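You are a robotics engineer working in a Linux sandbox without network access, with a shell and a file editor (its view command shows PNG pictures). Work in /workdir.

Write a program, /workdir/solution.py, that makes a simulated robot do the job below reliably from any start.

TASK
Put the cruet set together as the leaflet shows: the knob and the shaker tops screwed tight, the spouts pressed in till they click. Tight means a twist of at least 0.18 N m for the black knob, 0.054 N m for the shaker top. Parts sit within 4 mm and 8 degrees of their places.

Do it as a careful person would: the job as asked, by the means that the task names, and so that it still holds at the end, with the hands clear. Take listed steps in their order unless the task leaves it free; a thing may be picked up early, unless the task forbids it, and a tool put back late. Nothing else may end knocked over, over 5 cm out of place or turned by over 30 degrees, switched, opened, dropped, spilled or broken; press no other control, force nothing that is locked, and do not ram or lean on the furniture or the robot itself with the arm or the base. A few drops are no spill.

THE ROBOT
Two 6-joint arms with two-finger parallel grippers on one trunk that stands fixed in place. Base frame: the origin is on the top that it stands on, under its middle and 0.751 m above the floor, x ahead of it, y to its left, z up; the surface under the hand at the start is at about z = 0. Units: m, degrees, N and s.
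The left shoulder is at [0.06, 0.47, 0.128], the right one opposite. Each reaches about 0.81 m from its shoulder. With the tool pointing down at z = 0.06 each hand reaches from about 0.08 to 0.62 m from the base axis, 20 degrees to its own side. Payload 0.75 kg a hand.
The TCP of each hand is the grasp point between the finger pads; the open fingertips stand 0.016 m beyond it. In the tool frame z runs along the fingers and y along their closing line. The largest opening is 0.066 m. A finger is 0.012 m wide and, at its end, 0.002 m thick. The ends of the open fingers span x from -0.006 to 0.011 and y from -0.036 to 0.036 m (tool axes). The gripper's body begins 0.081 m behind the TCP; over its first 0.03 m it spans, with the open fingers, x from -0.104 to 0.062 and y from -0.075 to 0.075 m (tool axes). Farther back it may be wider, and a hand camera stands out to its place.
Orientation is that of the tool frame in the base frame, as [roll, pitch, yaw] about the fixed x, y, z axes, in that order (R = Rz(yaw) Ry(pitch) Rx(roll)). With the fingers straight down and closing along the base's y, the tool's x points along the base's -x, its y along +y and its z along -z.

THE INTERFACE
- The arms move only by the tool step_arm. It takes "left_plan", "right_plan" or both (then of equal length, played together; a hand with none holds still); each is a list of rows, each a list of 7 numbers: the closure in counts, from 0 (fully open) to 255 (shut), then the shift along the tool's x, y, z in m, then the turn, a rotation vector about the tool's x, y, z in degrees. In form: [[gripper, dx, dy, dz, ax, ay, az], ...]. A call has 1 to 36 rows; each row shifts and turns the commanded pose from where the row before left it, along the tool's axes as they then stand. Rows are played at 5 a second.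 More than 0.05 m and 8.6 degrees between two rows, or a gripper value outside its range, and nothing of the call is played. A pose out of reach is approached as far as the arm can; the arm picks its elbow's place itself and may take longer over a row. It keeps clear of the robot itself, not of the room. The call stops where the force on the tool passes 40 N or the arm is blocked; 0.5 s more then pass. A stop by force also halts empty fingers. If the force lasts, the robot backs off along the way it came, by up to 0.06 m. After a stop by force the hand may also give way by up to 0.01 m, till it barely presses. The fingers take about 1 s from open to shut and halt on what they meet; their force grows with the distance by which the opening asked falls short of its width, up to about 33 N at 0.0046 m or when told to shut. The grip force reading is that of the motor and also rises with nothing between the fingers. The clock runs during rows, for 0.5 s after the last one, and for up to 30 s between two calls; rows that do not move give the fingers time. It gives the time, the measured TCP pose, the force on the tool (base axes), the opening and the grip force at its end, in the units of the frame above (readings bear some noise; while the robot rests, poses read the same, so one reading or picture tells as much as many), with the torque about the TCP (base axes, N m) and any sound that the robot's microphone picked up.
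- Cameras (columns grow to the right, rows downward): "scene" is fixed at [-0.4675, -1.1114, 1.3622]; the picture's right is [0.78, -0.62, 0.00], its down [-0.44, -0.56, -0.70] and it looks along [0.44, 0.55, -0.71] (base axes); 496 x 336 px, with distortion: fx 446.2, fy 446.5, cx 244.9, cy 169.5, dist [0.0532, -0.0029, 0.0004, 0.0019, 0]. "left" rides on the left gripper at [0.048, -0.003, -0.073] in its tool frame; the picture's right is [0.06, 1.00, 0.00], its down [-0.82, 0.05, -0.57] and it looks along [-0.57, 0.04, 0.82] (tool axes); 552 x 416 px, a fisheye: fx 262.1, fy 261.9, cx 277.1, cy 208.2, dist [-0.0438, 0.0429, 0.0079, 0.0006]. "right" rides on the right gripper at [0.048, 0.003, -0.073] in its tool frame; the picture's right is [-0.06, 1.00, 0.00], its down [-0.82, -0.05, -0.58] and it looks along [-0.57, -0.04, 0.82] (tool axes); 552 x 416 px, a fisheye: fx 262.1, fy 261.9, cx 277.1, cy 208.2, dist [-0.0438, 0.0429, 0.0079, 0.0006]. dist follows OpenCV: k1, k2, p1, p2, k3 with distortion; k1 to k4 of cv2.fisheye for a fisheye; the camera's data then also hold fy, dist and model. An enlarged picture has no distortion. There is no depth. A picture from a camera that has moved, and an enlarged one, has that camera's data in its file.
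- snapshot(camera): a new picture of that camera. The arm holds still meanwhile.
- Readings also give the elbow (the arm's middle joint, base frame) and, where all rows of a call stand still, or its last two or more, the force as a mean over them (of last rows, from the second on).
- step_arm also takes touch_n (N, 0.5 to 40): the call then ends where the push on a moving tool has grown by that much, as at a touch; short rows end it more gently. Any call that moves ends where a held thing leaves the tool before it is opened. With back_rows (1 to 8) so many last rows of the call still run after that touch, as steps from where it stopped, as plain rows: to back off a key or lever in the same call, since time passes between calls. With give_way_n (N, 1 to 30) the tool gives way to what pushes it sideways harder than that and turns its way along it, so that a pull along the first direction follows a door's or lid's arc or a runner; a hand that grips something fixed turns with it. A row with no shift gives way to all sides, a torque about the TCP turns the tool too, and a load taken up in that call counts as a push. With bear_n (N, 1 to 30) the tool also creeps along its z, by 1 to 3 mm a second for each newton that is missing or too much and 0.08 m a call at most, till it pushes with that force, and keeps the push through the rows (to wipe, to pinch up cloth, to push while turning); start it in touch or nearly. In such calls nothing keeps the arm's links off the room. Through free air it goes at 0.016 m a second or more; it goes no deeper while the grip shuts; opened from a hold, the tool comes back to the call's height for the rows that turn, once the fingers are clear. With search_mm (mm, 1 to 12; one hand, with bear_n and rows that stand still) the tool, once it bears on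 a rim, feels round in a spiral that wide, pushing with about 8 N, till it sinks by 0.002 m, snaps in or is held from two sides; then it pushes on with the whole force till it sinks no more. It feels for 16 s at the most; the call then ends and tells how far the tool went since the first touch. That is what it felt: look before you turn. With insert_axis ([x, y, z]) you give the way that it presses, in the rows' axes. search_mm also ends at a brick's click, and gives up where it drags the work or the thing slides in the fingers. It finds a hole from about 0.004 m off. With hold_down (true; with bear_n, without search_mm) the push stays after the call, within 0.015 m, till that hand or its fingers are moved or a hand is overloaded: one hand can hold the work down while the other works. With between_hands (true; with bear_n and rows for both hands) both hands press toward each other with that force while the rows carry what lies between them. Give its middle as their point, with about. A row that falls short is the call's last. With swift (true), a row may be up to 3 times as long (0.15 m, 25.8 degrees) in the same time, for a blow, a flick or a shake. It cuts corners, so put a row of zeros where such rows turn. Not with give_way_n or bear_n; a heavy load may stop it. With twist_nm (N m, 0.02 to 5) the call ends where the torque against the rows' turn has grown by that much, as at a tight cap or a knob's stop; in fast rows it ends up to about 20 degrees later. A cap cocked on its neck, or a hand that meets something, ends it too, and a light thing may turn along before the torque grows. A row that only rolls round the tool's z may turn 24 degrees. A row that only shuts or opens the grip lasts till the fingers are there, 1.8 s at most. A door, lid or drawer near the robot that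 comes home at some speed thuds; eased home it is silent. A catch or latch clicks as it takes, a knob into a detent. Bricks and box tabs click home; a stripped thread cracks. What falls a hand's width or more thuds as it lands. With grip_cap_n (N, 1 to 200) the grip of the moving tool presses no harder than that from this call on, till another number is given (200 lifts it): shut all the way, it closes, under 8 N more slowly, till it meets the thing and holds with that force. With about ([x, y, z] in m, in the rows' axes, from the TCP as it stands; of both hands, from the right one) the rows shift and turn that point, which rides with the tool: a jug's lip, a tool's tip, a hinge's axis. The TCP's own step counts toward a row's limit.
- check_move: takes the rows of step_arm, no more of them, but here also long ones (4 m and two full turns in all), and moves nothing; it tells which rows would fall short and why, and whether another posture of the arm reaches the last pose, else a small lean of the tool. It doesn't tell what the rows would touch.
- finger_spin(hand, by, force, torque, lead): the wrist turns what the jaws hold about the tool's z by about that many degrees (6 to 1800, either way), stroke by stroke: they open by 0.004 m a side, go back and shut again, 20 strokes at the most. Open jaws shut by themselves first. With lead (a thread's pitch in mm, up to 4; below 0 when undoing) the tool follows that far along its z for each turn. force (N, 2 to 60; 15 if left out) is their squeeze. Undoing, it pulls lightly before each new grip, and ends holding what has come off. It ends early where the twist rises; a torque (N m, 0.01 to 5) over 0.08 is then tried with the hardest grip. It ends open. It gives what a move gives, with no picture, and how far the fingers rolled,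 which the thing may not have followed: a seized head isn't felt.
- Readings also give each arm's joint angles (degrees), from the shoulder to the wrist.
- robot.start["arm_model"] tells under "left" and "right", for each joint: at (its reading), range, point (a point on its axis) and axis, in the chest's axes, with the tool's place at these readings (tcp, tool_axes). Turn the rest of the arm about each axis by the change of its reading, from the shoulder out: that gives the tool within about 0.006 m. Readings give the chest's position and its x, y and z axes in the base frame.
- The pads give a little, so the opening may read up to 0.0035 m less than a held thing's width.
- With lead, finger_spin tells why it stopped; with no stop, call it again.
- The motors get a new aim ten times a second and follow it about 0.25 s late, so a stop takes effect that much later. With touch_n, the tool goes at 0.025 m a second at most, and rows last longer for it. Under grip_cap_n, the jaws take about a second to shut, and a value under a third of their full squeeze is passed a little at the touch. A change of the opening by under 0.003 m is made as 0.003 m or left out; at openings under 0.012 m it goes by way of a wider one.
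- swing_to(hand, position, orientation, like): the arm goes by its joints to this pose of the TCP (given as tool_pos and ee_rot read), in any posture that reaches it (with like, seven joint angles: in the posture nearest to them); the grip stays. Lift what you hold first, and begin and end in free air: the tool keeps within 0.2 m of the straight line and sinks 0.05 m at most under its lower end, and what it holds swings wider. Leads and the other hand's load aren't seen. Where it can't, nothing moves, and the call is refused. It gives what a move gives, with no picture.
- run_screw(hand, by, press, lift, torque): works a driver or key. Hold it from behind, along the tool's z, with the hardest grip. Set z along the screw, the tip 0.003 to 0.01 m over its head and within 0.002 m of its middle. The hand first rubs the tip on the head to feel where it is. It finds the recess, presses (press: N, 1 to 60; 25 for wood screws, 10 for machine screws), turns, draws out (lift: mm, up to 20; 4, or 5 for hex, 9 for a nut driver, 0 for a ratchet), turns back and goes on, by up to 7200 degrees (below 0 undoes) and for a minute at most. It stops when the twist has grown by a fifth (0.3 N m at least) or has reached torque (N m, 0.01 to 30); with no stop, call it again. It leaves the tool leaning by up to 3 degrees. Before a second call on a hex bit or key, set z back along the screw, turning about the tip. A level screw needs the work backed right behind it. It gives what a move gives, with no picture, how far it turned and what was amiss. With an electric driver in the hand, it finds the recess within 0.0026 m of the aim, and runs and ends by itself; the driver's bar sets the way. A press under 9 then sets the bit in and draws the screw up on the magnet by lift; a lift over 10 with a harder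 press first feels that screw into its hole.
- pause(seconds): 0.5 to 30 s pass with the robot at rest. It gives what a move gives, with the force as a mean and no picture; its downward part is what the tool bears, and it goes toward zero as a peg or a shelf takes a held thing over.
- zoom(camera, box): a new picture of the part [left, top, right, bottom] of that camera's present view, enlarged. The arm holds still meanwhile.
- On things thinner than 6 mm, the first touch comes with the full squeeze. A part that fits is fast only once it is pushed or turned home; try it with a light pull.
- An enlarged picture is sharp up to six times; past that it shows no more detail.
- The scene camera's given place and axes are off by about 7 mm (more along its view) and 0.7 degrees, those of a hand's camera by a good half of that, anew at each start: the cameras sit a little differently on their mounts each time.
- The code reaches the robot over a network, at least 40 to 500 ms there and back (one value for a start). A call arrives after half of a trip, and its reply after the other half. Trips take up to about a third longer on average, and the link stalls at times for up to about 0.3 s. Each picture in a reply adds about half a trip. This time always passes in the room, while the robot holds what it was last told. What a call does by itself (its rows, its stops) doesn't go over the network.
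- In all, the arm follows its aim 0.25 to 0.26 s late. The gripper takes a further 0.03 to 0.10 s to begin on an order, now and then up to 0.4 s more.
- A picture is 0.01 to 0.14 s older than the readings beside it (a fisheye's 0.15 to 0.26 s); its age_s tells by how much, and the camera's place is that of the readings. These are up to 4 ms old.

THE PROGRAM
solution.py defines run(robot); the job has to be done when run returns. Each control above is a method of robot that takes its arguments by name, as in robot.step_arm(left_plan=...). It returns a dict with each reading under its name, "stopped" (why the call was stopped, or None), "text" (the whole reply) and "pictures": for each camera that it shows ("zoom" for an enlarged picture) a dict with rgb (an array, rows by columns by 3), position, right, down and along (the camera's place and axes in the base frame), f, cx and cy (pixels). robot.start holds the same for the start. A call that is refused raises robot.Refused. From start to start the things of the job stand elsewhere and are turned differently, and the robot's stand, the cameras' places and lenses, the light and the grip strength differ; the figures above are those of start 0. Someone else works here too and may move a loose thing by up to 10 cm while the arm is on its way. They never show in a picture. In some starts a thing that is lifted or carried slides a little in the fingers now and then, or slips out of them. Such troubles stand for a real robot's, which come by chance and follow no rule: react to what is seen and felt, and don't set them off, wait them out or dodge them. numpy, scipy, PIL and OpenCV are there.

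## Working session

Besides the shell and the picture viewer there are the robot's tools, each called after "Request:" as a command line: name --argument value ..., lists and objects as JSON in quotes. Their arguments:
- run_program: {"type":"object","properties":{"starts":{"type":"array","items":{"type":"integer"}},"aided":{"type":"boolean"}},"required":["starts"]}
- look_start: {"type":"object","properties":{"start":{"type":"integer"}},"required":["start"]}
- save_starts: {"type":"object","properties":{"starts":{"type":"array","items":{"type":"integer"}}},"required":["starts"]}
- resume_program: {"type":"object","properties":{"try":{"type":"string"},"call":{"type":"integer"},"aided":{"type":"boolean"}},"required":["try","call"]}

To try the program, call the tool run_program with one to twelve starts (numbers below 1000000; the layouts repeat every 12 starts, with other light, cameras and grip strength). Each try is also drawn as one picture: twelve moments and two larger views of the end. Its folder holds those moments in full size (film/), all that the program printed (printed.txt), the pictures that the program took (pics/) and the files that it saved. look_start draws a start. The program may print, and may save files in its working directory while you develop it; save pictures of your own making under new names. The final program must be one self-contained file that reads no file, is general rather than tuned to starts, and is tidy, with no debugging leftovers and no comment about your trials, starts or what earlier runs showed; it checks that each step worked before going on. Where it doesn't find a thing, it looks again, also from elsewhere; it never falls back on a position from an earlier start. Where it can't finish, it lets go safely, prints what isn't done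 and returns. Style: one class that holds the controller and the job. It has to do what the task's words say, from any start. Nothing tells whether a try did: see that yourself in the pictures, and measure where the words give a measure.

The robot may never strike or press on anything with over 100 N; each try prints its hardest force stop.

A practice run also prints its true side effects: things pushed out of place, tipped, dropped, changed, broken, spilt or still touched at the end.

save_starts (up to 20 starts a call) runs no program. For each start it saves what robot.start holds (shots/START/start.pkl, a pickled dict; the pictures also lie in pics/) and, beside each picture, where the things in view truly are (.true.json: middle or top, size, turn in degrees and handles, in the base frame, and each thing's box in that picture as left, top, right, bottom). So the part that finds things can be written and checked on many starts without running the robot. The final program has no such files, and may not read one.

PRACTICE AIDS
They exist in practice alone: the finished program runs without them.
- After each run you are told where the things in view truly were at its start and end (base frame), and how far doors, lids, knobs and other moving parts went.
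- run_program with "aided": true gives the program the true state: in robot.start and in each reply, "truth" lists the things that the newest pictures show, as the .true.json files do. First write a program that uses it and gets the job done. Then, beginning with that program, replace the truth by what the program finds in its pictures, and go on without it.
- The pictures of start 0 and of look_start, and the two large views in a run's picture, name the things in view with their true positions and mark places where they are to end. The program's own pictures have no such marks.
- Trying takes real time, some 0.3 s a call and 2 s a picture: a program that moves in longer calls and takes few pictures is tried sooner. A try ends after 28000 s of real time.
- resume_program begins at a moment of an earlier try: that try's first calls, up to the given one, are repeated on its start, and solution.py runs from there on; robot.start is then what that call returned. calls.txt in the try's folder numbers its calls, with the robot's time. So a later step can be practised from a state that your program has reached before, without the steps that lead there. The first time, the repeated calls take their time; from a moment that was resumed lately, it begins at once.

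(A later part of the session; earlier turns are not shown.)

```bash
cd /workdir; cat src/g_screw.py src/h_job.py src/z_run.py dev.py
```

```text
    # ------------------------------------------------------------------ screwing

    def stroke_room(self, part, grasp):
        """For a grasp turned clockwise in steps of 5 degrees: how far it can go on turning the part from there."""
        close = Record(**{**vars(grasp), "retreat": 0.002})
        ease, positions, frames = (row[0] for row in self.ease_at(grasp.arm, part, part, 0, [close], CLOCKWISE, RELEASE_PLAY))
        q = inverse(grasp.arm, positions, frames)[0]
        good = (np.minimum(ease, np.roll(ease, -1)) > 0.3) & (abs(np.roll(q, -1, 0) - q).max(1) < 25 * DEG)
        return np.array([np.argmin(np.r_[np.roll(good, -k), False]) for k in range(len(good))]) * 5 * DEG

    def plan_strokes(self, part):
        """The grasp, at the start of its stroke, that turns a part farthest."""
        plans = []
        for arm, grasp in itertools.product(self.arms, grasp_options(part.shape)):
            if grasp.lean in THREADS[part.shape.name].leans and grasp.touch >= 0.009 and grasp.height > 0.006:
                grasp.arm = arm
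                entry = self.ease_at(arm, part, part, 0, [grasp], CLOCKWISE, PICK_PLAY)[0][0]
                room = self.stroke_room(part, grasp) * np.isfinite(entry)
                grasp.stroke = room.max()
                grasp.merit = min(grasp.stroke, 300 * DEG) + 40 * min(grasp.touch, 0.012) + self.whim()
                plans += [spun(grasp, CLOCKWISE[room.argmax()])] * bool(grasp.stroke > 40 * DEG)
        if not plans:
            raise Setback("there is no room to turn the %s" % part.name)
        return max(plans, key=lambda grasp: grasp.merit)

    def begin_stroke(self, arm):
        position, frame = self.pose(arm)
        return Record(arm=arm, axis=arm.held.thing.position, position=position, frame=frame, angle=0.0)

    def swing(self, stroke, angle, push=0.0):
        """Take the hand round the stroke's upright axis to a clockwise angle; returns the twist that the wrist then exerts."""
        arm = stroke.arm
        spins = turn_about(2, -np.linspace(stroke.angle, angle, int(abs(angle - stroke.angle) / (8 * DEG)) + 2)[1:])
        path = inverse(arm, stroke.axis + spins @ (stroke.position - stroke.axis), spins @ stroke.frame)[0]
        self.follow(arm, path, free=not arm.held, push=push)
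        stroke.angle = angle
        return -np.dot(self.reply[arm.name + "_ft_torque"], self.pose(arm)[1][:, 2])

    def tighten(self, stroke, limit, thread, idle):
        """Turn in short steps while pressing down, so that what is below holds still; tells whether the twist is reached."""
        twists = [0.0] * thread.readings
        self.swing(stroke, stroke.angle, thread.push)
        while stroke.angle < limit - 4 * DEG:
            angle = min(stroke.angle + (22 if twists[-1] < 0.08 else 10) * DEG, limit)
            twists = twists[1:] + [self.swing(stroke, angle, thread.push) - idle]
            if np.mean(twists) >= thread.twist:
                return True
        return False

    def start_thread(self, arm, seat):
        """Set the held part on its thread and give it a first turn; returns the angle."""
        part = arm.held.thing
        start = THREADS[part.shape.name].start
        self.feed(arm, seat, start)
        self.circle(arm, seat, start - 2.5 * MM, MM)
        upright = Record(name=part.name, shape=part.shape, position=part.position, frame=seat.frame)
        stroke, angle = self.begin_stroke(arm), self.stroke_room(upright, self.present_grasp(arm))[0] - 5 * DEG
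        if angle > 10 * DEG:
            self.swing(stroke, angle, LIGHT_PUSH)
            self.swing(stroke, angle)
        self.release(arm)
        return stroke.angle

    def screw_tight(self, part, free_turn):
        """Turn a part that sits on its thread stroke by stroke until it is tight; it surely turns freely by the given angle."""
        thread, turned, idle = THREADS[part.shape.name], 0.0, [0.0]
        part.frame = np.eye(3)
        grasp = self.plan_strokes(part)
        arm = grasp.arm
        self.reach_for(part, grasp, grasp.retreat, belief(2, 0.2))
        while True:
            self.grip(part, grasp, HARD_GRIP)
            stroke, free = self.begin_stroke(arm), np.clip(free_turn - turned, 0, grasp.stroke)
            for angle in np.linspace(0, free, int(np.ceil(free / (90 * DEG))) + 1)[1:]:
                idle.append(self.swing(stroke, angle, LIGHT_PUSH))
            tight = free < grasp.stroke - 25 * DEG and self.tighten(stroke, grasp.stroke, thread, np.median(idle))
            turned += stroke.angle
            self.swing(stroke, stroke.angle)
            if tight or turned > thread.full_turn + 700 * DEG:
                break
            arm.held, part.position, part.frame = None, np.r_[stroke.axis[:2], part.position[2]], np.eye(3)
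            self.set_opening(arm, grasp.width + 2 * RELEASE_PLAY)
            self.swing(stroke, 0.0)
            self.look_again(arm, part, belief(1.5, 0.1), 0.004)
            self.steer(arm, *self.grasp_pose(part, grasp), 1.5 * MM)
        self.release(arm)
        if not tight:
            raise Setback("the %s does not get tight" % part.name)

    # ------------------------------------------------------------------ the job

    def work_place(self, stand):
        """The roomiest pose near the work place for the stand, and the loose things that are in the way there."""
        poses = [Record(shape=stand.shape, position=WORK_PLACE + np.array([x, y, 0]) * MM, frame=np.eye(3))
                 for x, y in itertools.product(range(-10, 21, 10), range(-30, 31, 6))]
        around = self.scenery(["stand"])[1:]
        best = min(poses, key=lambda pose: max(self.overlap(pose, around), -0.012) + 0.1 * norm(pose.position - WORK_PLACE))
        solids = placed_solids(stand.shape.solids, best.position, best.frame)
        return best, [name for name in SMALL_THINGS if name in self.things and self.overlap(self.things[name], solids) > -0.006]

    def place_stand(self):
        """Bring the stand to the work place, with its front toward the robot."""
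        for arm in self.arms:
            if arm.held and arm.held.thing.name != "stand":
                self.park(arm)
        stand = self.things.get("stand")
        if not self.holder_of(stand):
            stand = self.locate("stand")
            if self.at_work_place(stand):
                return
        goal, in_the_way = self.work_place(stand)
        for name in in_the_way * (not self.holder_of(stand)):
            thing = self.locate(name)
            self.pick(thing, self.first_grasp(thing))
            self.park(self.holder_of(thing))
        arm = self.fetch(stand, goal, 0.02)
        self.set_down(arm, goal.position, goal.frame)
        if not self.at_work_place(self.locate("stand"), 1.5):
            raise Setback("the stand is not at the work place")

    @staticmethod
    def at_work_place(stand, slack=1):
        return np.all(abs(stand.position - WORK_PLACE) < slack * np.array([0.025, 0.035, 0.01])) and stand.frame[0, 0] > np.cos(slack * 8 * DEG)

    def misfit(self, name, pose):
        """How high a part stands over its seat, or infinity if it is not upright in it."""
        seat = self.seat_of(name)
        offset = (pose.position - seat.position) @ seat.frame
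        upright = angle_between(pose.frame[:, 2], seat.frame[:, 2]) < 8 * DEG and norm(offset[:2]) < 0.004
        return offset[2] if upright else np.inf

    def seen_height(self, name):
        """Measure from the side how high a part stands over its seat."""
        seat, part, views = self.seat_of(name), self.things[name], []
        camera = max(self.arms, key=lambda arm: norm(self.pose(arm)[0] - seat.position))
        guess = Record(shape=part.shape, position=seat.position, frame=seat.frame)
        top, mouth = seat.position + part.shape.height * UP, seat.position + min(seat.depth, part.shape.height) * UP
        points, solids = np.linspace(mouth + 0.002 * UP, top + 0.002 * UP, 6), self.scenery([name, seat.carrier.name, "stand"])
        for look in range(3):
            if look and not self.go_and_see(camera, points, self.from_a_new_side(views, top, 0.3), solids, 0.2):
                break
            if self.unblocked(self.preview(camera, self.joints(camera)), points, solids).mean() > 0.8:
                pictures = [self.zoom(camera, (mouth + top) / 2, max(norm(top - mouth) / 2 + 0.015, part.shape.reach, 0.036))]
                views += self.register(pictures, self.things["collar"] if name == "knob" else seat.carrier)
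            if views:
                fit = self.refine(guess, views, self.scenery([name]), 1.2 * MM, belief((1, 1, 8), 2), 0.012)
                height = self.misfit(name, fit)
                if fit.support > 0.45 and (height < SEATED or len(views) > 1):
                    return height
        return np.inf

    def fit_part(self, name):
        """Put a part in its place, unless it is there already, and make it fast."""
        part, kind = self.things.get(name), shape_of(name).name
        height, free_turn, tolerance = np.inf, 0.0, SEATED
        self.locate_set()
        if not self.holder_of(part):
            part = self.locate(name)
            height = self.misfit(name, part)
        if height > (STARTED if kind in (*THREADS, "spout") and self.setbacks < 3 else SEATED):
            seat = self.seat_of(name)
            arm = self.fetch(part, seat, seat.depth + HOVER)
            seat = self.line_up(arm, name)
            if kind in THREADS:
                free_turn = THREADS[kind].free_turn - self.start_thread(arm, seat)
            else:
                self.feed(arm, seat, 0)
        if kind in THREADS:
            self.screw_tight(part, free_turn)
        elif kind == "spout" and not self.press_in(part):
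            tolerance = 1.3 * MM
        if arm := self.holder_of(part):
            self.release(arm)
        if self.seen_height(name) > tolerance:
            raise Setback("the %s does not sit in its place" % name)
        seat = self.seat_of(name)
        part.position, part.frame = seat.position, seat.frame
        self.fitted.append(name)

    def back_off(self, arm):
        """Draw an empty hand back along its fingers, if that gains room."""
        position, frame = self.pose(arm)
        path = self.straight_path(arm, position - 0.05 * frame[:, 2], frame, 0.008)
        gaps = self.clearance(arm, np.vstack([self.joints(arm), path]), self.moving_balls(arm), self.obstacles(arm))
        if gaps[-1] > gaps[0] + MM and gaps.min() > min(gaps[0], 0) - 2 * MM:
            self.follow(arm, path, free=False)

    def recover(self):
        """After a setback: let go of what is not held well, and bring both hands up into free air."""
        self.call("pause", seconds=1)
        for arm in self.arms:
            if arm.closure == 255 and not self.has_load(arm):
                if arm.held:
                    arm.held.thing.position[2] = 0.01
                arm.held = None
                self.set_opening(arm, max(arm.opening + 2 * RELEASE_PLAY, arm.grasp.width))
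        if all(arm.held for arm in self.arms):
            self.release(self.arms[0], STANDOFF)
        for arm in sorted(self.arms, key=lambda arm: bool(arm.held)):
            try:
                if arm.held:
                    self.lift_out(arm, 0)
                else:
                    self.back_off(arm)
                self.withdraw(arm)
            except Setback:
                continue

    def persist(self, task, *arguments):
        """Do a step, and try again from what is seen then if it goes wrong."""
        for attempt in range(ATTEMPTS):
            self.setbacks = attempt
            try:
                if attempt:
                    self.recover()
                return task(*arguments)
            except Setback as setback:
                self.report(setback)
        raise Setback("too many setbacks")

    @staticmethod
    def report(setback):
        print("Setback:", setback)

    def clear_hands(self):
        self.recover()
        for arm in self.arms:
            if arm.held:
                self.park(arm)
                self.withdraw(arm)
        for arm in self.arms:
            self.travel(arm, self.rest_posture(arm))

    def to_do(self):
        return [name for name in STEPS if name not in self.fitted]

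    def assemble(self):
        try:
            self.survey()
            self.persist(self.place_stand)
            for name in self.to_do():
                self.persist(self.fit_part, name)
        except Setback as setback:
            print("Giving up (%s). Not in place: %s." % (setback, ", ".join(self.to_do())))
        try:
            self.persist(self.clear_hands)
        except Setback:
            print("The hands could not be brought clear.")


def run(robot):
    CruetAssembler(robot).assemble()


# ---- development harness (not part of the final program)
import re, os, sys, pickle, json, time, traceback, copy
np.set_printoptions(precision=1, suppress=True, linewidth=190)
cv2.setNumThreads(1)
NAMES={'cruet stand':'stand','holed rack':'rack','wooden stem':'stem','white collar':'collar','oil bottle':'oil','vinegar bottle':'vinegar','salt caster':'salt','pepper caster':'pepper','sugar caster':'sugar','mustard pot':'pot','blue liner':'liner','mustard lid':'lid','mustard dipper':'dipper','black knob':'knob','pouring spout':'spout','shaker top':'top'}
def short_text(r): return ' '.join(l for l in r['text'].split('\n') if not re.match(r'(left|right)_|time_s|chest|truth', l))[:300]
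class Dev(CruetAssembler):
    def __init__(self, robot):
        self.ncall = 0; self.truth = {}; self.trace = []; self.page = 0; self.out = open('out.txt', 'w'); self.events = []
        self.note_truth(robot.start); self.resumed = os.path.exists('/workdir/resume.txt') and robot.start['time_s'] > 1
        if self.resumed:
            self.__dict__.update(pickle.load(open(open('/workdir/resume.txt').read().strip(), 'rb'))); self.robot = robot; self.page = 0
            self.__dict__.pop('views', None); self.__dict__.setdefault('setbacks', 0); self.__dict__.setdefault('unseen', UNSEEN[:0])
            if isinstance(self.fixtures, list): self.fixtures = np.vstack(self.fixtures + [SURROUNDS])
            for t in self.things.values(): t.shape = SHAPES[t.shape.name]
        else:
            super().__init__(robot)
    def note_truth(self, reply):
        seen = {}
        for t in reply.get('truth') or []: seen.setdefault(NAMES.get(t['name'], t['name']), []).append(t)
        for n, L in seen.items():
            old = [u for u in self.truth.get(n, []) if n in ('top', 'spout') and all(norm(np.array(u['centre']) - t['centre']) > .02 for t in L)]
            self.truth[n] = (L + old)[:{'top': 3, 'spout': 2}.get(n, 1) + 2 * (n in ('top', 'spout'))]
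    def true_off(self, thing):
        L = self.truth.get(thing.shape.name)
        if not L: return ''
        t = min(L, key=lambda t: norm(middle_of(thing) - t['centre'])); return 'TRUE %s tilt %s' % ((t['centre'] - middle_of(thing)) / MM, t.get('tilt'))
    def true_seat(self, name):
        if 'stand' not in self.truth or shape_of(name).name not in self.truth: return ''
        s = self.truth['stand'][0]; F = turn_about(2, (s['yaw'] + 90) * DEG); p = np.array(s['centre']) - F @ SHAPES['stand'].middle; n = name
        while n != 'stand': p = p + F @ STEPS[n].place; n = STEPS[n].carrier
        p = p + F @ shape_of(name).middle; t = min(self.truth[shape_of(name).name], key=lambda t: norm(p - t['centre']))
        return '%s %s t%s' % (name, np.round((t['centre'] - p) / MM).astype(int).tolist(), t.get('tilt'))
    def say(self, *a):
        print('[%d %.0fs c%.0f]' % (self.ncall, self.reply['time_s'], time.process_time()), *a, file=self.out, flush=True)
    def call(self, name, **k):
        self.ncall += 1
        r = super().call(name, **k); self.note_truth(r)
        if r.get('heard'): self.say('SOUND', r['heard'])
        if r.get('stopped') or 'out of reach' in r['text']:
            self.say('STOP', name, sys._getframe(3).f_code.co_name, sys._getframe(4).f_code.co_name, r.get('stopped'), '|', short_text(r), *[self.pose(a)[0] / MM for a in self.arms])
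        return r
    def checkpoint(self, tag):
        state = {k: v for k, v in self.__dict__.items() if k not in ('robot', 'out', 'resumed', 'trace', 'events')}
        state['reply'] = {k: v for k, v in self.reply.items() if k != 'pictures'}
        pickle.dump(state, open('ck_%04d_%s.pkl' % (self.ncall, tag.replace(' ', '')), 'wb')); self.flush_trace()
    def picture(self, view, fit, solids, shift=0, size=240):
        sh = fit.shape; c = middle_of(fit); rad = sh.reach * 1.3 + .008
        if view.dist is None:
            rays = bearings(view, np.array([[276., 276], [276, 0], [0, 276], [276, 552], [552, 276]])) @ view.frame.T; r2 = np.tan(angle_between(rays[1:], rays[0]).mean()) * norm(c - view.centre)
            if r2 < rad: c = view.centre + rays[0] * norm(c - view.centre); rad = r2
        ax = frame_along(c - view.centre); m = np.linspace(-rad, rad, size); P = c - m[None, :, None] * ax[:, 0] - m[:, None, None] * ax[:, 1]
        im = (255 * (self.sample(view.rgb, project(view, P))[:, :, ::-1] / 255.) ** .7).astype(np.uint8).copy()
        p = self.seen_outline(fit, view, solids)[0] + shift
        l = (p - view.centre) @ ax; uv = -l[:, :2] / l[:, 2:] * norm(c - view.centre) / rad * (size - 1) / 2 + (size - 1) / 2
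        for q in uv: cv2.circle(im, tuple(np.round(q * 16).astype(int).tolist()), 14, (255, 0, 255), -1, cv2.LINE_AA, 4)
        return im
    def show(self, fit, views, solids, tag, last=9):
        for v, (sft, _), t in list(zip(views, fit.shifts, fit.tally))[-last:]:
            im = self.picture(v, fit, solids, sft)
            cv2.putText(im, '%d %s %s %s %.2f' % (self.ncall, tag, fit.shape.name, v.arm.name[0], t[0] / (t[1] + 1e-9)), (2, 11), 0, .4, (0, 255, 255), 1)
            os.makedirs('tr', exist_ok=True); cv2.imwrite('tr/%04d_%04d_%s.jpg' % (self.ncall, self.page, tag), im, [1, 88]); self.page += 1
    def flush_trace(self): pass
    def refine(self, thing, views, solids, *a, **k):
        fit = super().refine(thing, views, solids, *a, **k); who = sys._getframe(1).f_code.co_name
        if who == 'look_again': who = sys._getframe(2).f_code.co_name
        if who in ('fit_near', '<listcomp>'): self.last_fit = (views, solids)
        elif who not in ('<genexpr>', 'find_boards', 'forget_moved'):
            self.show(fit, views, solids, who[:8], 2 if who == 'sight_in' else 9)
            self.say('  ', who, thing.shape.name, 'sup %.2f n %.0f' % (fit.support, fit.tally[:, 1].sum()), 'd', (middle_of(fit) - middle_of(thing)) / MM, 'rot', turn_vector(fit.frame @ thing.frame.T) / DEG, 'sh', norm(np.array([u[0] for u in fit.shifts])) / MM, 'sd', np.sqrt(np.diag(fit.spread))[:3] / MM)
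        return fit
    def fit_near(self, shape, centre, *a, **k):
        fit = super().fit_near(shape, centre, *a, **k); who = sys._getframe(1).f_code.co_name
        if fit is not None:
            views, solids = self.__dict__.pop('last_fit')
            if who != 'candidates':
                self.show(fit, views, solids, who[:8])
                self.say('  ', who, shape.name, 'merit %.2f lead %.2f sup %.2f' % (fit.merit, getattr(fit, 'lead', 0), fit.support), 'd', (middle_of(fit) - centre) / MM, 'tilt %.0f' % (angle_between(fit.frame[:, 2], UP) / DEG), self.true_off(fit))
        elif who != 'candidates': self.say('  ', who, shape.name, 'NO VIEWS')
        return fit
    def take_stock(self, grid, sure):
        known = set(self.things); super().take_stock(grid, sure)
        self.say('STOCK missing', self.missing(), ', '.join('%s %.0f' % (n, 100 * t.merit) for n, t in self.things.items() if n not in known))
        for n, t in self.things.items():
            if n not in known and self.truth.get(t.shape.name) and min(norm(middle_of(t) - u['centre']) for u in self.truth[t.shape.name]) > .012: self.say('WRONG', n, middle_of(t) / MM, self.true_off(t))
    def calibrate(self, views):
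        marks = super().calibrate(views); self.say('errors', *[a.errors[:6] / DEG for a in self.arms], len(marks))
        if os.path.exists('/workdir/keep_views'): pickle.dump({**{k: v for k, v in self.__dict__.items() if k not in ('robot', 'out', 'reply')}, 'views': views, 'marks': marks}, open('survey.pkl', 'wb'))
        return marks
    def search_for(self, names, arms):
        if self.missing(names): self.say('SEARCH', names)
        super().search_for(names, arms)
    def survey(self):
        if not self.resumed: super().survey(); self.checkpoint('survey')
    def place_stand(self):
        if not self.fitted: self.say('===== stand'); super().place_stand(); self.checkpoint('stand')
    def fit_part(self, name):
        self.say('=====', name, self.setbacks); super().fit_part(name); self.say('DONE', name, self.true_seat(name)); self.checkpoint(name)
        if name == globals().get('LAST'): raise KeyboardInterrupt
    def report(self, setback):
        self.say('SETBACK', setback, '@', '>'.join(f.name for f in traceback.extract_tb(setback.__traceback__)[2:])); self.checkpoint('setback'); super().report(setback)
    def pick(self, thing, g):
        self.say('pick', thing.name, g.arm.name, 'lean', g.lean, 'h %.0f touch %.0f merit %.2f' % (g.height / MM, g.touch / MM, g.merit), 'at', thing.position / MM, 'z', (thing.frame @ g.frame)[:, 2] * 10)
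        super().pick(thing, g); self.say('  width %.1f force %.1f' % (g.arm.opening / MM, self.reply[g.arm.name + '_finger_force']))
    def lower(self, arm, seat, height, step):
        r = super().lower(arm, seat, height, step); t = arm.held.thing
        self.say('  lower to %.1f short %.1f' % (height / MM, r / MM), 'off', (t.position - seat.position)[:2] / MM, 'F', self.reply[arm.name + '_ft_force']); return r
    def circle(self, arm, seat, height, radius):
        r = super().circle(arm, seat, height, radius); t = arm.held.thing
        self.say('  circle %.1f at %.1f short %.1f' % (radius / MM, height / MM, r / MM), 'off', (t.position - seat.position)[:2] / MM, 'F', self.reply[arm.name + '_ft_force']); return r
    def steer(self, arm, position, frame, *a, **k):
        n = self.ncall; super().steer(arm, position, frame, *a, **k); self.say('  steer', self.ncall - n, (self.pose(arm)[0] - position) / MM)
    def swing(self, stroke, angle, push=0.0):
        r = super().swing(stroke, angle, push)
        if push: self.events.append(int(round(r * 100)))
        elif stroke.arm.held: self.say('  stroke %.0f' % (angle / DEG), self.events, 'off', (stroke.arm.held.thing.position - stroke.axis) / MM); self.events = []
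        return r
    def plan_strokes(self, part):
        g = super().plan_strokes(part); self.say('  strokes', g.arm.name, 'lean', g.lean, 'h %.0f touch %.0f stroke %.0f' % (g.height / MM, g.touch / MM, g.stroke / DEG)); return g
    def plan_handover(self, thing, first, seconds):
        p = super().plan_handover(thing, first, seconds)
        self.say('  handover', first.arm.name, first.lean, 'h %.0f' % (first.height / MM), '->', p and (p.grasp.lean, round(p.grasp.height / MM), forward(first.arm, p.posture)[0] / MM)); return p
    def seen_height(self, name):
        r = super().seen_height(name); self.say('  seen height %.1f' % (r / MM)); return r
    def press_in(self, part):
        z = part.position[2]; r = super().press_in(part); self.say('  pressed', r, 'sank %.1f' % ((z - part.position[2]) / MM)); return r
    def park(self, arm):
        self.say('PARK', arm.held.thing.name); super().park(arm)
    def film(self, arm, centre, radius, tag=''):
        v = self.zoom(arm, centre, radius); cv2.imwrite('film_%04d_%s.jpg' % (self.ncall, tag), v.rgb[:, :, ::-1]); return v
def harness(body):
    def run(robot):
        d = Dev(robot)
        try: body(d)
        except KeyboardInterrupt: pass
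        except Exception: d.say('CRASH', traceback.format_exc()[-900:])
        d.say('END fitted', len(d.fitted), '; '.join(d.true_seat(n) for n in d.fitted)); d.checkpoint('end')
    return run
```

```bash
cd /workdir; grep -nE "=====|SETBACK|DONE|pick |handover|PARK|STOP|SEARCH|STOCK|seen height|END|CRASH" runs/038_start0/out.txt | cut -c1-190 | awk '!/handover.*None/' | head -70; ls runs/038_start0 | grep ck_
```

```text
1:[882 1644s c1] ===== pot 0
3:[886 1652s c2] SEARCH ['rack']
98:[1246 2621s c194] STOCK missing ['stand', 'rack', 'stem', 'collar', 'knob', 'oil', 'vinegar', 'spout 1', 'spout 2', 'salt', 'pepper', 'sugar', 'top 1', 'top 2', 'top 3'] 
191:[1590 3533s c355] STOCK missing ['stand', 'rack', 'stem', 'collar', 'knob', 'oil', 'vinegar', 'spout 1', 'spout 2', 'salt', 'pepper', 'sugar', 'top 1', 'top 2', 'top 3'] 
192:[1590 3533s c355] SETBACK the rack is nowhere to be seen @ fit_part>locate_set>locate
193:[1592 3537s c355] ===== pot 1
196:[1600 3557s c358]   handover right -75 h 17 -> (0, 48, array([349.6, -84.6, 200.6]))
197:[1600 3557s c358] pick pot right lean -75 h 17 touch 9 merit 1.35 at [ 463.9 -247.8   18. ] z [-2.6 -0.1 -9.7]
203:[1609 3573s c358]   handover right -75 h 17 -> (0, 48, array([ 309.3, -168.8,  206.7]))
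221:[1643 3637s c361]   seen height 0.8
222:[1643 3637s c361] DONE pot pot [0, 1, 0] t0
223:[1643 3637s c361] ===== liner 0
225:[1648 3654s c362] SEARCH ['rack']
284:[1877 4279s c475] STOCK missing ['stand', 'stem', 'collar', 'knob', 'oil', 'vinegar', 'spout 1', 'spout 2', 'salt', 'pepper', 'sugar', 'top 2', 'top 3', 'pot'] rack 29, top 1 48
287:[1881 4287s c476] pick liner left lean 0 h 49 touch 10 merit 2.12 at [254.5 211.8   9. ] z [ -0.   0. -10.]
295:[1889 4300s c477] PARK liner
297:[1895 4310s c477] SETBACK the liner cannot be put in place as it was held @ fit_part>fetch
298:[1898 4316s c477] ===== liner 1
302:[1908 4338s c481] pick liner left lean 0 h 49 touch 10 merit 2.20 at [215.3 346.7   9.4] z [ -0.   0. -10.]
310:[1916 4351s c482] PARK liner
312:[1922 4360s c482] SETBACK the liner cannot be put in place as it was held @ fit_part>fetch
313:[1925 4365s c482] ===== liner 2
315:[1929 4373s c483] SEARCH ['rack']
408:[2289 5322s c652] STOCK missing ['stand', 'rack', 'stem', 'collar', 'knob', 'oil', 'vinegar', 'spout 1', 'spout 2', 'salt', 'pepper', 'sugar', 'top 1', 'top 2', 'top 3', 'pot'] 
502:[2640 6305s c859] STOCK missing ['stand', 'rack', 'stem', 'collar', 'knob', 'oil', 'vinegar', 'spout 1', 'spout 2', 'salt', 'pepper', 'sugar', 'top 2', 'top 3'] top 1 22, pot 14
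504:[2640 6305s c859] SETBACK the rack is nowhere to be seen @ fit_part>locate_set>locate
505:[2641 6307s c859] ===== liner 3
508:[2649 6323s c862] pick liner left lean 0 h 56 touch 9 merit 2.34 at [211.  364.8   9.4] z [ -0.  -0. -10.]
528:[2677 6380s c865] SETBACK the liner does not go into its place @ fit_part>feed
529:[2682 6399s c865] ===== liner 4
531:[2686 6409s c867] SEARCH ['rack']
534:[2712 6488s c910] CRASH elf.inspect(fit):
549:[2712 6488s c910] END fitted 16 stand [0, 0, 0] t0; rack [0, -1, 0] t0; stem [0, -1, -1] t0; collar [0, -1, 0] t0; knob [0, 0, 0] t0; oil [-2, 1, 0] t0; vinegar [2, -2, 0] t0; spout 1 [-
ck_1590_setback.pkl
ck_1643_pot.pkl
ck_1895_setback.pkl
ck_1922_setback.pkl
ck_2640_setback.pkl
ck_2677_setback.pkl
ck_2712_end.pkl
```

```bash
cd /workdir; sed -n '193,224p;285,297p;505,549p' runs/038_start0/out.txt | cut -c1-170
```

```text
[1592 3537s c355] ===== pot 1
[1596 3545s c356]    inspect rack merit 0.56 lead 0.00 sup 0.76 d [ 1.7  2.9 -0.2] tilt 0 TRUE [ 2.7 -1.3  0.4] tilt 0
[1600 3557s c357]    inspect pot merit 0.84 lead 0.12 sup 0.95 d [0.3 0.4 0.1] tilt 90 TRUE [3.1 1.1 0.4] tilt 90
[1600 3557s c358]   handover right -75 h 17 -> (0, 48, array([349.6, -84.6, 200.6]))
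[1600 3557s c358] pick pot right lean -75 h 17 touch 9 merit 1.35 at [ 463.9 -247.8   18. ] z [-2.6 -0.1 -9.7]
[1603 3566s c358]    reach_for pot sup 0.86 n 107 d [ 0.3 -0.2 -0.1] rot [ 0.  -0.1 -0. ] sh [0.] sd [0.4 0.4 0.5]
[1605 3568s c358]   steer 2 [ 0.2 -1.3 -0.4]
[1606 3570s c358]   steer 1 [0.9 0.3 0.2]
[1609 3573s c358]    check_grip pot sup 0.88 n 98 d [-0.3 -0.1 -0.5] rot [ 0.  -0.3  0.1] sh [0.] sd [0.4 0.3 0.5]
[1609 3573s c358]   width 35.2 force 18.8
[1609 3573s c358]   handover right -75 h 17 -> (0, 48, array([ 309.3, -168.8,  206.7]))
[1612 3584s c358]    check_grip pot sup 0.89 n 98 d [ 0.3 -0.   0.2] rot [-0.  -0.2  0.2] sh [0.1] sd [0.3 0.4 0.5]
[1615 3590s c359]    reach_for pot sup 0.91 n 77 d [-0.6  1.  -0.1] rot [-0. -0.  0.] sh [0.] sd [0.6 0.5 0.6]
[1618 3594s c359]   steer 3 [-0.1 -0.2 -0.7]
[1620 3596s c359]   steer 2 [ 0.5 -0.4 -0.3]
[1625 3607s c359]    check_grip pot sup 0.86 n 81 d [-0.1  0.2 -0.3] rot [-0.2  0.  -0.2] sh [0.1] sd [0.5 0.4 0.4]
[1627 3615s c359]    check_grip pot sup 0.84 n 80 d [ 0.1  0.1 -0. ] rot [ 0.1 -0.   0. ] sh [0.] sd [0.3 0.4 0.5]
[1629 3616s c359]    register rack sup 0.69 n 25 d [-0. -0.  0.] rot [-0. -0. -0.] sh [1.5] sd [0. 0. 0.]
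[1629 3616s c359]    sight_in pot sup 0.81 n 65 d [ 0.9  0.8 -0.1] rot [-0.1  0.1  0. ] sh [0.] sd [0.4 0.4 1.4]
[1631 3621s c360]    register rack sup 0.80 n 80 d [ 0. -0. -0.] rot [ 0.  0. -0.] sh [1.9] sd [0. 0. 0.]
[1631 3621s c360]    sight_in pot sup 0.82 n 132 d [1.1 1.2 0.2] rot [ 0.  -0.1 -0. ] sh [0.3 0.3] sd [0.3 0.2 0.3]
[1635 3625s c360]   steer 4 [ 0.5 -0.5  5.9]
[1636 3627s c360]   lower to 32.9 short -2.7 off [-0.6  0.4] F [0.8, -2.0, 1.3]
[1637 3628s c360]   lower to 21.2 short -3.0 off [-0.6  1.2] F [0.2, 0.1, 0.6]
[1638 3630s c360]   lower to 9.2 short -1.9 off [-0.7  0. ] F [0.1, -0.5, 0.1]
[1639 3631s c360]   lower to -2.5 short 3.1 off [-0.3  0.5] F [0.6, 0.2, 11.3]
[1643 3637s c361]    register rack sup 0.81 n 50 d [-0. -0. -0.] rot [-0.  0. -0.] sh [1.3] sd [0. 0. 0.]
[1643 3637s c361]    seen_height pot sup 0.85 n 61 d [-0.2  0.3  0.8] rot [ 0.1 -0.2 -0. ] sh [0.5] sd [0.6 0.7 0.5]
[1643 3637s c361]   seen height 0.8
[1643 3637s c361] DONE pot pot [0, 1, 0] t0
[1643 3637s c361] ===== liner 0
[1648 3654s c362]    inspect rack NO VIEWS
[1877 4279s c475] WRONG top 1 [211.   93.3  14.5] TRUE [16.   0.7 66.5] tilt 0
[1881 4287s c476]    inspect liner merit 0.73 lead 0.07 sup 0.87 d [-0.4  1.5 -1.6] tilt 0 TRUE [ 2.5 -0.8  2. ] tilt 0
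[1881 4287s c476] pick liner left lean 0 h 49 touch 10 merit 2.12 at [254.5 211.8   9. ] z [ -0.   0. -10.]
[1884 4294s c476]    reach_for liner sup 0.93 n 71 d [ 0.  -1.7  0. ] rot [ 0.1  0.2 -0. ] sh [0.] sd [0.4 0.4 0.6]
[1885 4296s c476]   steer 1 [-0.7 -0.5 -0.4]
[1886 4297s c476]   steer 1 [-0.2 -0.5  0.3]
[1889 4300s c476]    check_grip liner sup 0.86 n 65 d [0.3 0.1 0.2] rot [-0.1  0.2  0. ] sh [0.1] sd [0.3 0.4 0.7]
[1889 4300s c476]   width 26.5 force 19.2
[1889 4300s c476]   handover left 0 h 49 -> None
[1889 4300s c477]   handover left 0 h 49 -> None
[1889 4300s c477] PARK liner
[1891 4303s c477]    check_grip liner sup 0.87 n 66 d [ 0.2 -0.1  0. ] rot [-0.  0. -0.] sh [0.1] sd [0.4 0.4 0.7]
[1895 4310s c477] SETBACK the liner cannot be put in place as it was held @ fit_part>fetch
[2641 6307s c859] ===== liner 3
[2645 6315s c860]    inspect rack merit 0.45 lead 0.00 sup 0.68 d [0.6 0.5 2.7] tilt 0 TRUE [ 4.1  0.6 -1.9] tilt 0
[2649 6323s c862]    inspect liner merit 0.69 lead 0.08 sup 0.91 d [-2.1 -0.6 -0.6] tilt 1 TRUE [3.  2.2 1.2] tilt 0
[2649 6323s c862] pick liner left lean 0 h 56 touch 9 merit 2.34 at [211.  364.8   9.4] z [ -0.  -0. -10.]
[2652 6328s c862]    reach_for liner sup 0.92 n 71 d [ 0.8  1.1 -0. ] rot [ 0.2  0.1 -0. ] sh [0.] sd [0.4 0.4 0.6]
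[2653 6330s c862]   steer 1 [0.9 0.5 0.3]
[2654 6331s c862]   steer 1 [0.3 0.3 0. ]
[2657 6334s c862]    check_grip liner sup 0.85 n 65 d [ 0.2 -0.2  0.3] rot [0.  0.2 0. ] sh [0.1] sd [0.3 0.4 0.7]
[2657 6334s c862]   width 26.9 force 19.6
[2660 6348s c864]    check_grip liner sup 0.88 n 63 d [0.2 0.2 0. ] rot [0.1 0.  0. ] sh [0.] sd [0.4 0.4 0.7]
[2662 6350s c864]    register pot sup 0.79 n 27 d [-0.  0. -0.] rot [-0. -0.  0.] sh [2.] sd [0. 0. 0.]
[2662 6350s c864]    sight_in liner sup 0.86 n 55 d [ 0.6 -1.8  0.9] rot [-0.1  0.   0. ] sh [0.2] sd [0.3 0.5 1.7]
[2665 6355s c864]    register pot sup 0.82 n 52 d [ 0.  0. -0.] rot [ 0. -0. -0.] sh [2.8] sd [0. 0. 0.]
[2665 6355s c864]    sight_in liner sup 0.90 n 178 d [ 0.6 -1.5  2.5] rot [-0.  0.  0.] sh [1.3 0.7 0.7] sd [0.3 0.2 0.2]
[2669 6359s c865]   steer 4 [0.4 0.7 0.2]
[2670 6361s c865]   lower to 37.2 short 2.1 off [-0.3  0.8] F [1.3, -4.6, 4.6]
[2671 6362s c865]   lower to 30.3 short 3.8 off [-0.6 -0.6] F [0.9, -0.3, 10.7]
[2672 6365s c865]   circle 1.0 at 29.6 short 4.5 off [-0.8 -1.6] F [-1.1, 4.2, 5.9]
[2673 6368s c865]   circle 1.6 at 29.6 short 4.4 off [-0.8 -1.4] F [1.0, -3.9, 4.3]
[2674 6371s c865]   circle 2.2 at 29.6 short 4.2 off [-1.1 -1.8] F [2.1, -4.5, 5.4]
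[2675 6374s c865]   circle 2.8 at 29.6 short 4.0 off [-0.8 -0.8] F [-0.3, 6.7, 7.0]
[2676 6377s c865]   circle 3.4 at 29.6 short 3.6 off [-0.5 -1. ] F [2.4, -7.4, 4.5]
[2677 6380s c865]   circle 4.0 at 29.6 short 2.9 off [-0.4 -0.3] F [-1.9, 4.9, 4.3]
[2677 6380s c865] SETBACK the liner does not go into its place @ fit_part>feed
[2682 6399s c865] ===== liner 4
[2686 6409s c867]    inspect rack NO VIEWS
[2686 6409s c867] SEARCH ['rack']
[2710 6482s c884]    inspect rack merit 0.32 lead 0.00 sup 0.42 d [ 1.3  2.3 -2. ] tilt 0 TRUE [-0.7 -1.2  6.5] tilt 0
[2712 6488s c885]    inspect rack merit 0.41 lead 0.00 sup 0.55 d [-3.9 -1.7  4.3] tilt 0 TRUE [3.2 0.5 2.2] tilt 0
[2712 6488s c910] CRASH elf.inspect(fit):
                                ~~~~~~~~~~~~^^^^^
  File "solution.py", line 1795, in inspect
    fit = self.fit_near(shape, centre, views, solids, frames, 0.011)
  File "solution.py", line 2457, in fit_near
    fit = super().fit_near(shape, centre, *a, **k); who = sys._getframe(1).f_code.co_name
  File "solution.py", line 1527, in fit_near
    views = self.best_views(views, centre, solids, 5 if shape.turned else 7, 0.5 * shape.reach)
  File "solution.py", line 1434, in best_views
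    while len(chosen) < count and worth.max() > 0.2:
                                  ~~~~~~~~~^^
    return umr_maximum(a, axis, None, out, keepdims, initial, where)
ValueError: zero-size array to reduction operation maximum which has no identity

[2712 6488s c910] END fitted 16 stand [0, 0, 0] t0; rack [0, -1, 0] t0; stem [0, -1, -1] t0; collar [0, -1, 0] t0; knob [0, 0, 0] t0; oil [-2, 1, 0] t0; vinegar [2, -2, 0
```

```bash
cd /workdir; ls start0/pics; ls v | head -30; cat tr.py; cat lib.py
```

```text
000_left.json
000_left.png
000_right.json
000_right.png
000_scene.json
000_scene.png
a.jpg
a.png
a.txt
all_left.png
all_right.png
all_scene.png
b.jpg
b.txt
built.py
col.pkl
fits.pkl
inv0.png
inv1.png
inv10.png
inv11.png
inv2.png
inv3.png
inv4.png
inv5.png
inv6.png
inv7.png
inv8.png
inv9.png
m.png
m0.png
m2.png
m3.png
m6.png
mask_l.png
mask_r.png
# tr.py run first last [cols]: montage of trace pictures -> v/t.jpg
import sys,glob,cv2,numpy as np
r=glob.glob(f'/workdir/runs/{sys.argv[1]}')[0]; a,b=int(sys.argv[2]),int(sys.argv[3]); n=int(sys.argv[4]) if len(sys.argv)>4 else 6
ims=[cv2.imread(f) for f in sorted(glob.glob(r+'/tr/*.jpg')) if a<=int(f.split('/')[-1][:4])<=b][:24]; ims+=[0*ims[0]]*(-len(ims)%n)
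cv2.imwrite('/workdir/v/t.jpg',np.vstack([np.hstack(ims[i:i+n]) for i in range(0,len(ims),n)]))
# offline loader: builds the solution's namespace from src/
import os,glob
os.environ['OPENBLAS_NUM_THREADS']='1'
for _f in sorted(glob.glob('/workdir/src/*.py')): pass
exec(compile(''.join(open(f).read() for f in sorted(glob.glob('/workdir/src/[a-y]*.py'))),'/workdir/v/built.py','exec'))
open('/workdir/v/built.py','w').write(''.join(open(f).read() for f in sorted(glob.glob('/workdir/src/[a-y]*.py'))))
import pickle,sys,time,json
np.set_printoptions(precision=2,suppress=True,linewidth=190); cv2.setNumThreads(1)
def fake(start):
    return CruetAssembler(Record(start=pickle.load(open(f'/workdir/shots/{start}/start.pkl','rb'))))
def hcat(ims):
    h=max(i.shape[0] for i in ims); return np.hstack([np.pad(i,((0,h-i.shape[0]),(0,2),(0,0))) for i in ims])
def vcat(ims):
    w=max(i.shape[1] for i in ims); return np.vstack([np.pad(i,((0,2),(0,w-i.shape[1]),(0,0))) for i in ims])
def grid(ims,n): return vcat([hcat(ims[i:i+n]) for i in range(0,len(ims),n)])
def bright(rgb): return (255*(rgb[:,:,::-1]/255.)**.7).astype(np.uint8).copy()
def ck(path):
    j=CruetAssembler.__new__(CruetAssembler); j.__dict__.update(pickle.load(open(path,'rb')))
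    for v in j.views: v.slack=scatter(.3)
    for a in j.arms: a.lens.slack=scatter(1.5); a.__dict__.setdefault('push', 0.0); a.__dict__.setdefault('guard', GUARD_MARGIN)
    j.__dict__.setdefault('fitted', []); j.__dict__.setdefault('setbacks', 0); j.__dict__.setdefault('unseen', UNSEEN[:0]); j.fixtures=np.vstack(j.fixtures) if len(j.fixtures) else SURROUNDS; j.__dict__.setdefault('views', [])
    for t in j.things.values(): t.shape=SHAPES[t.shape.name]
    return j
def survey_ck(s): return ck(f'/workdir/sv/{s}.pkl')
NAMES={'cruet stand':'stand','holed rack':'rack','wooden stem':'stem','white collar':'collar','oil bottle':'oil','vinegar bottle':'vinegar','salt caster':'salt','pepper caster':'pepper','sugar caster':'sugar','mustard pot':'pot','blue liner':'liner','mustard lid':'lid','mustard dipper':'dipper','black knob':'knob','pouring spout':'spout','shaker top':'top'}
def draw(j,view,fit,size=220,solids=None,zoom=1.35,rad=None):
    sh=fit.shape; c=fit.position+fit.frame@sh.middle; ax=frame_along(c-view.centre); rad=rad or sh.reach*zoom
    m=np.linspace(-rad,rad,size); P=c+m[None,:,None]*ax[:,0]*-1+m[:,None,None]*ax[:,1]*-1
    im=bright(j.sample(view.rgb,project(view,P)))
    p,t,w=(a[0] for a in outline(sh,((view.centre-fit.position)@fit.frame)[None])); p=fit.position+p[w>0]@fit.frame.T
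    ok=j.unblocked(view,p,ROBOT_SOLIDS if solids is None else solids)
    l=(p-view.centre)@ax; uv=-l[:,:2]/l[:,2:]*norm(c-view.centre)/rad*(size-1)/2+(size-1)/2
    for q,o in zip(uv,ok): cv2.circle(im,tuple(np.round(q*16).astype(int).tolist()),12,(255,0,255) if o else (128,64,0),-1,cv2.LINE_AA,4)
    return im
def label(im,t): cv2.putText(im,t,(2,11),0,.38,(0,255,255),1); return im
```

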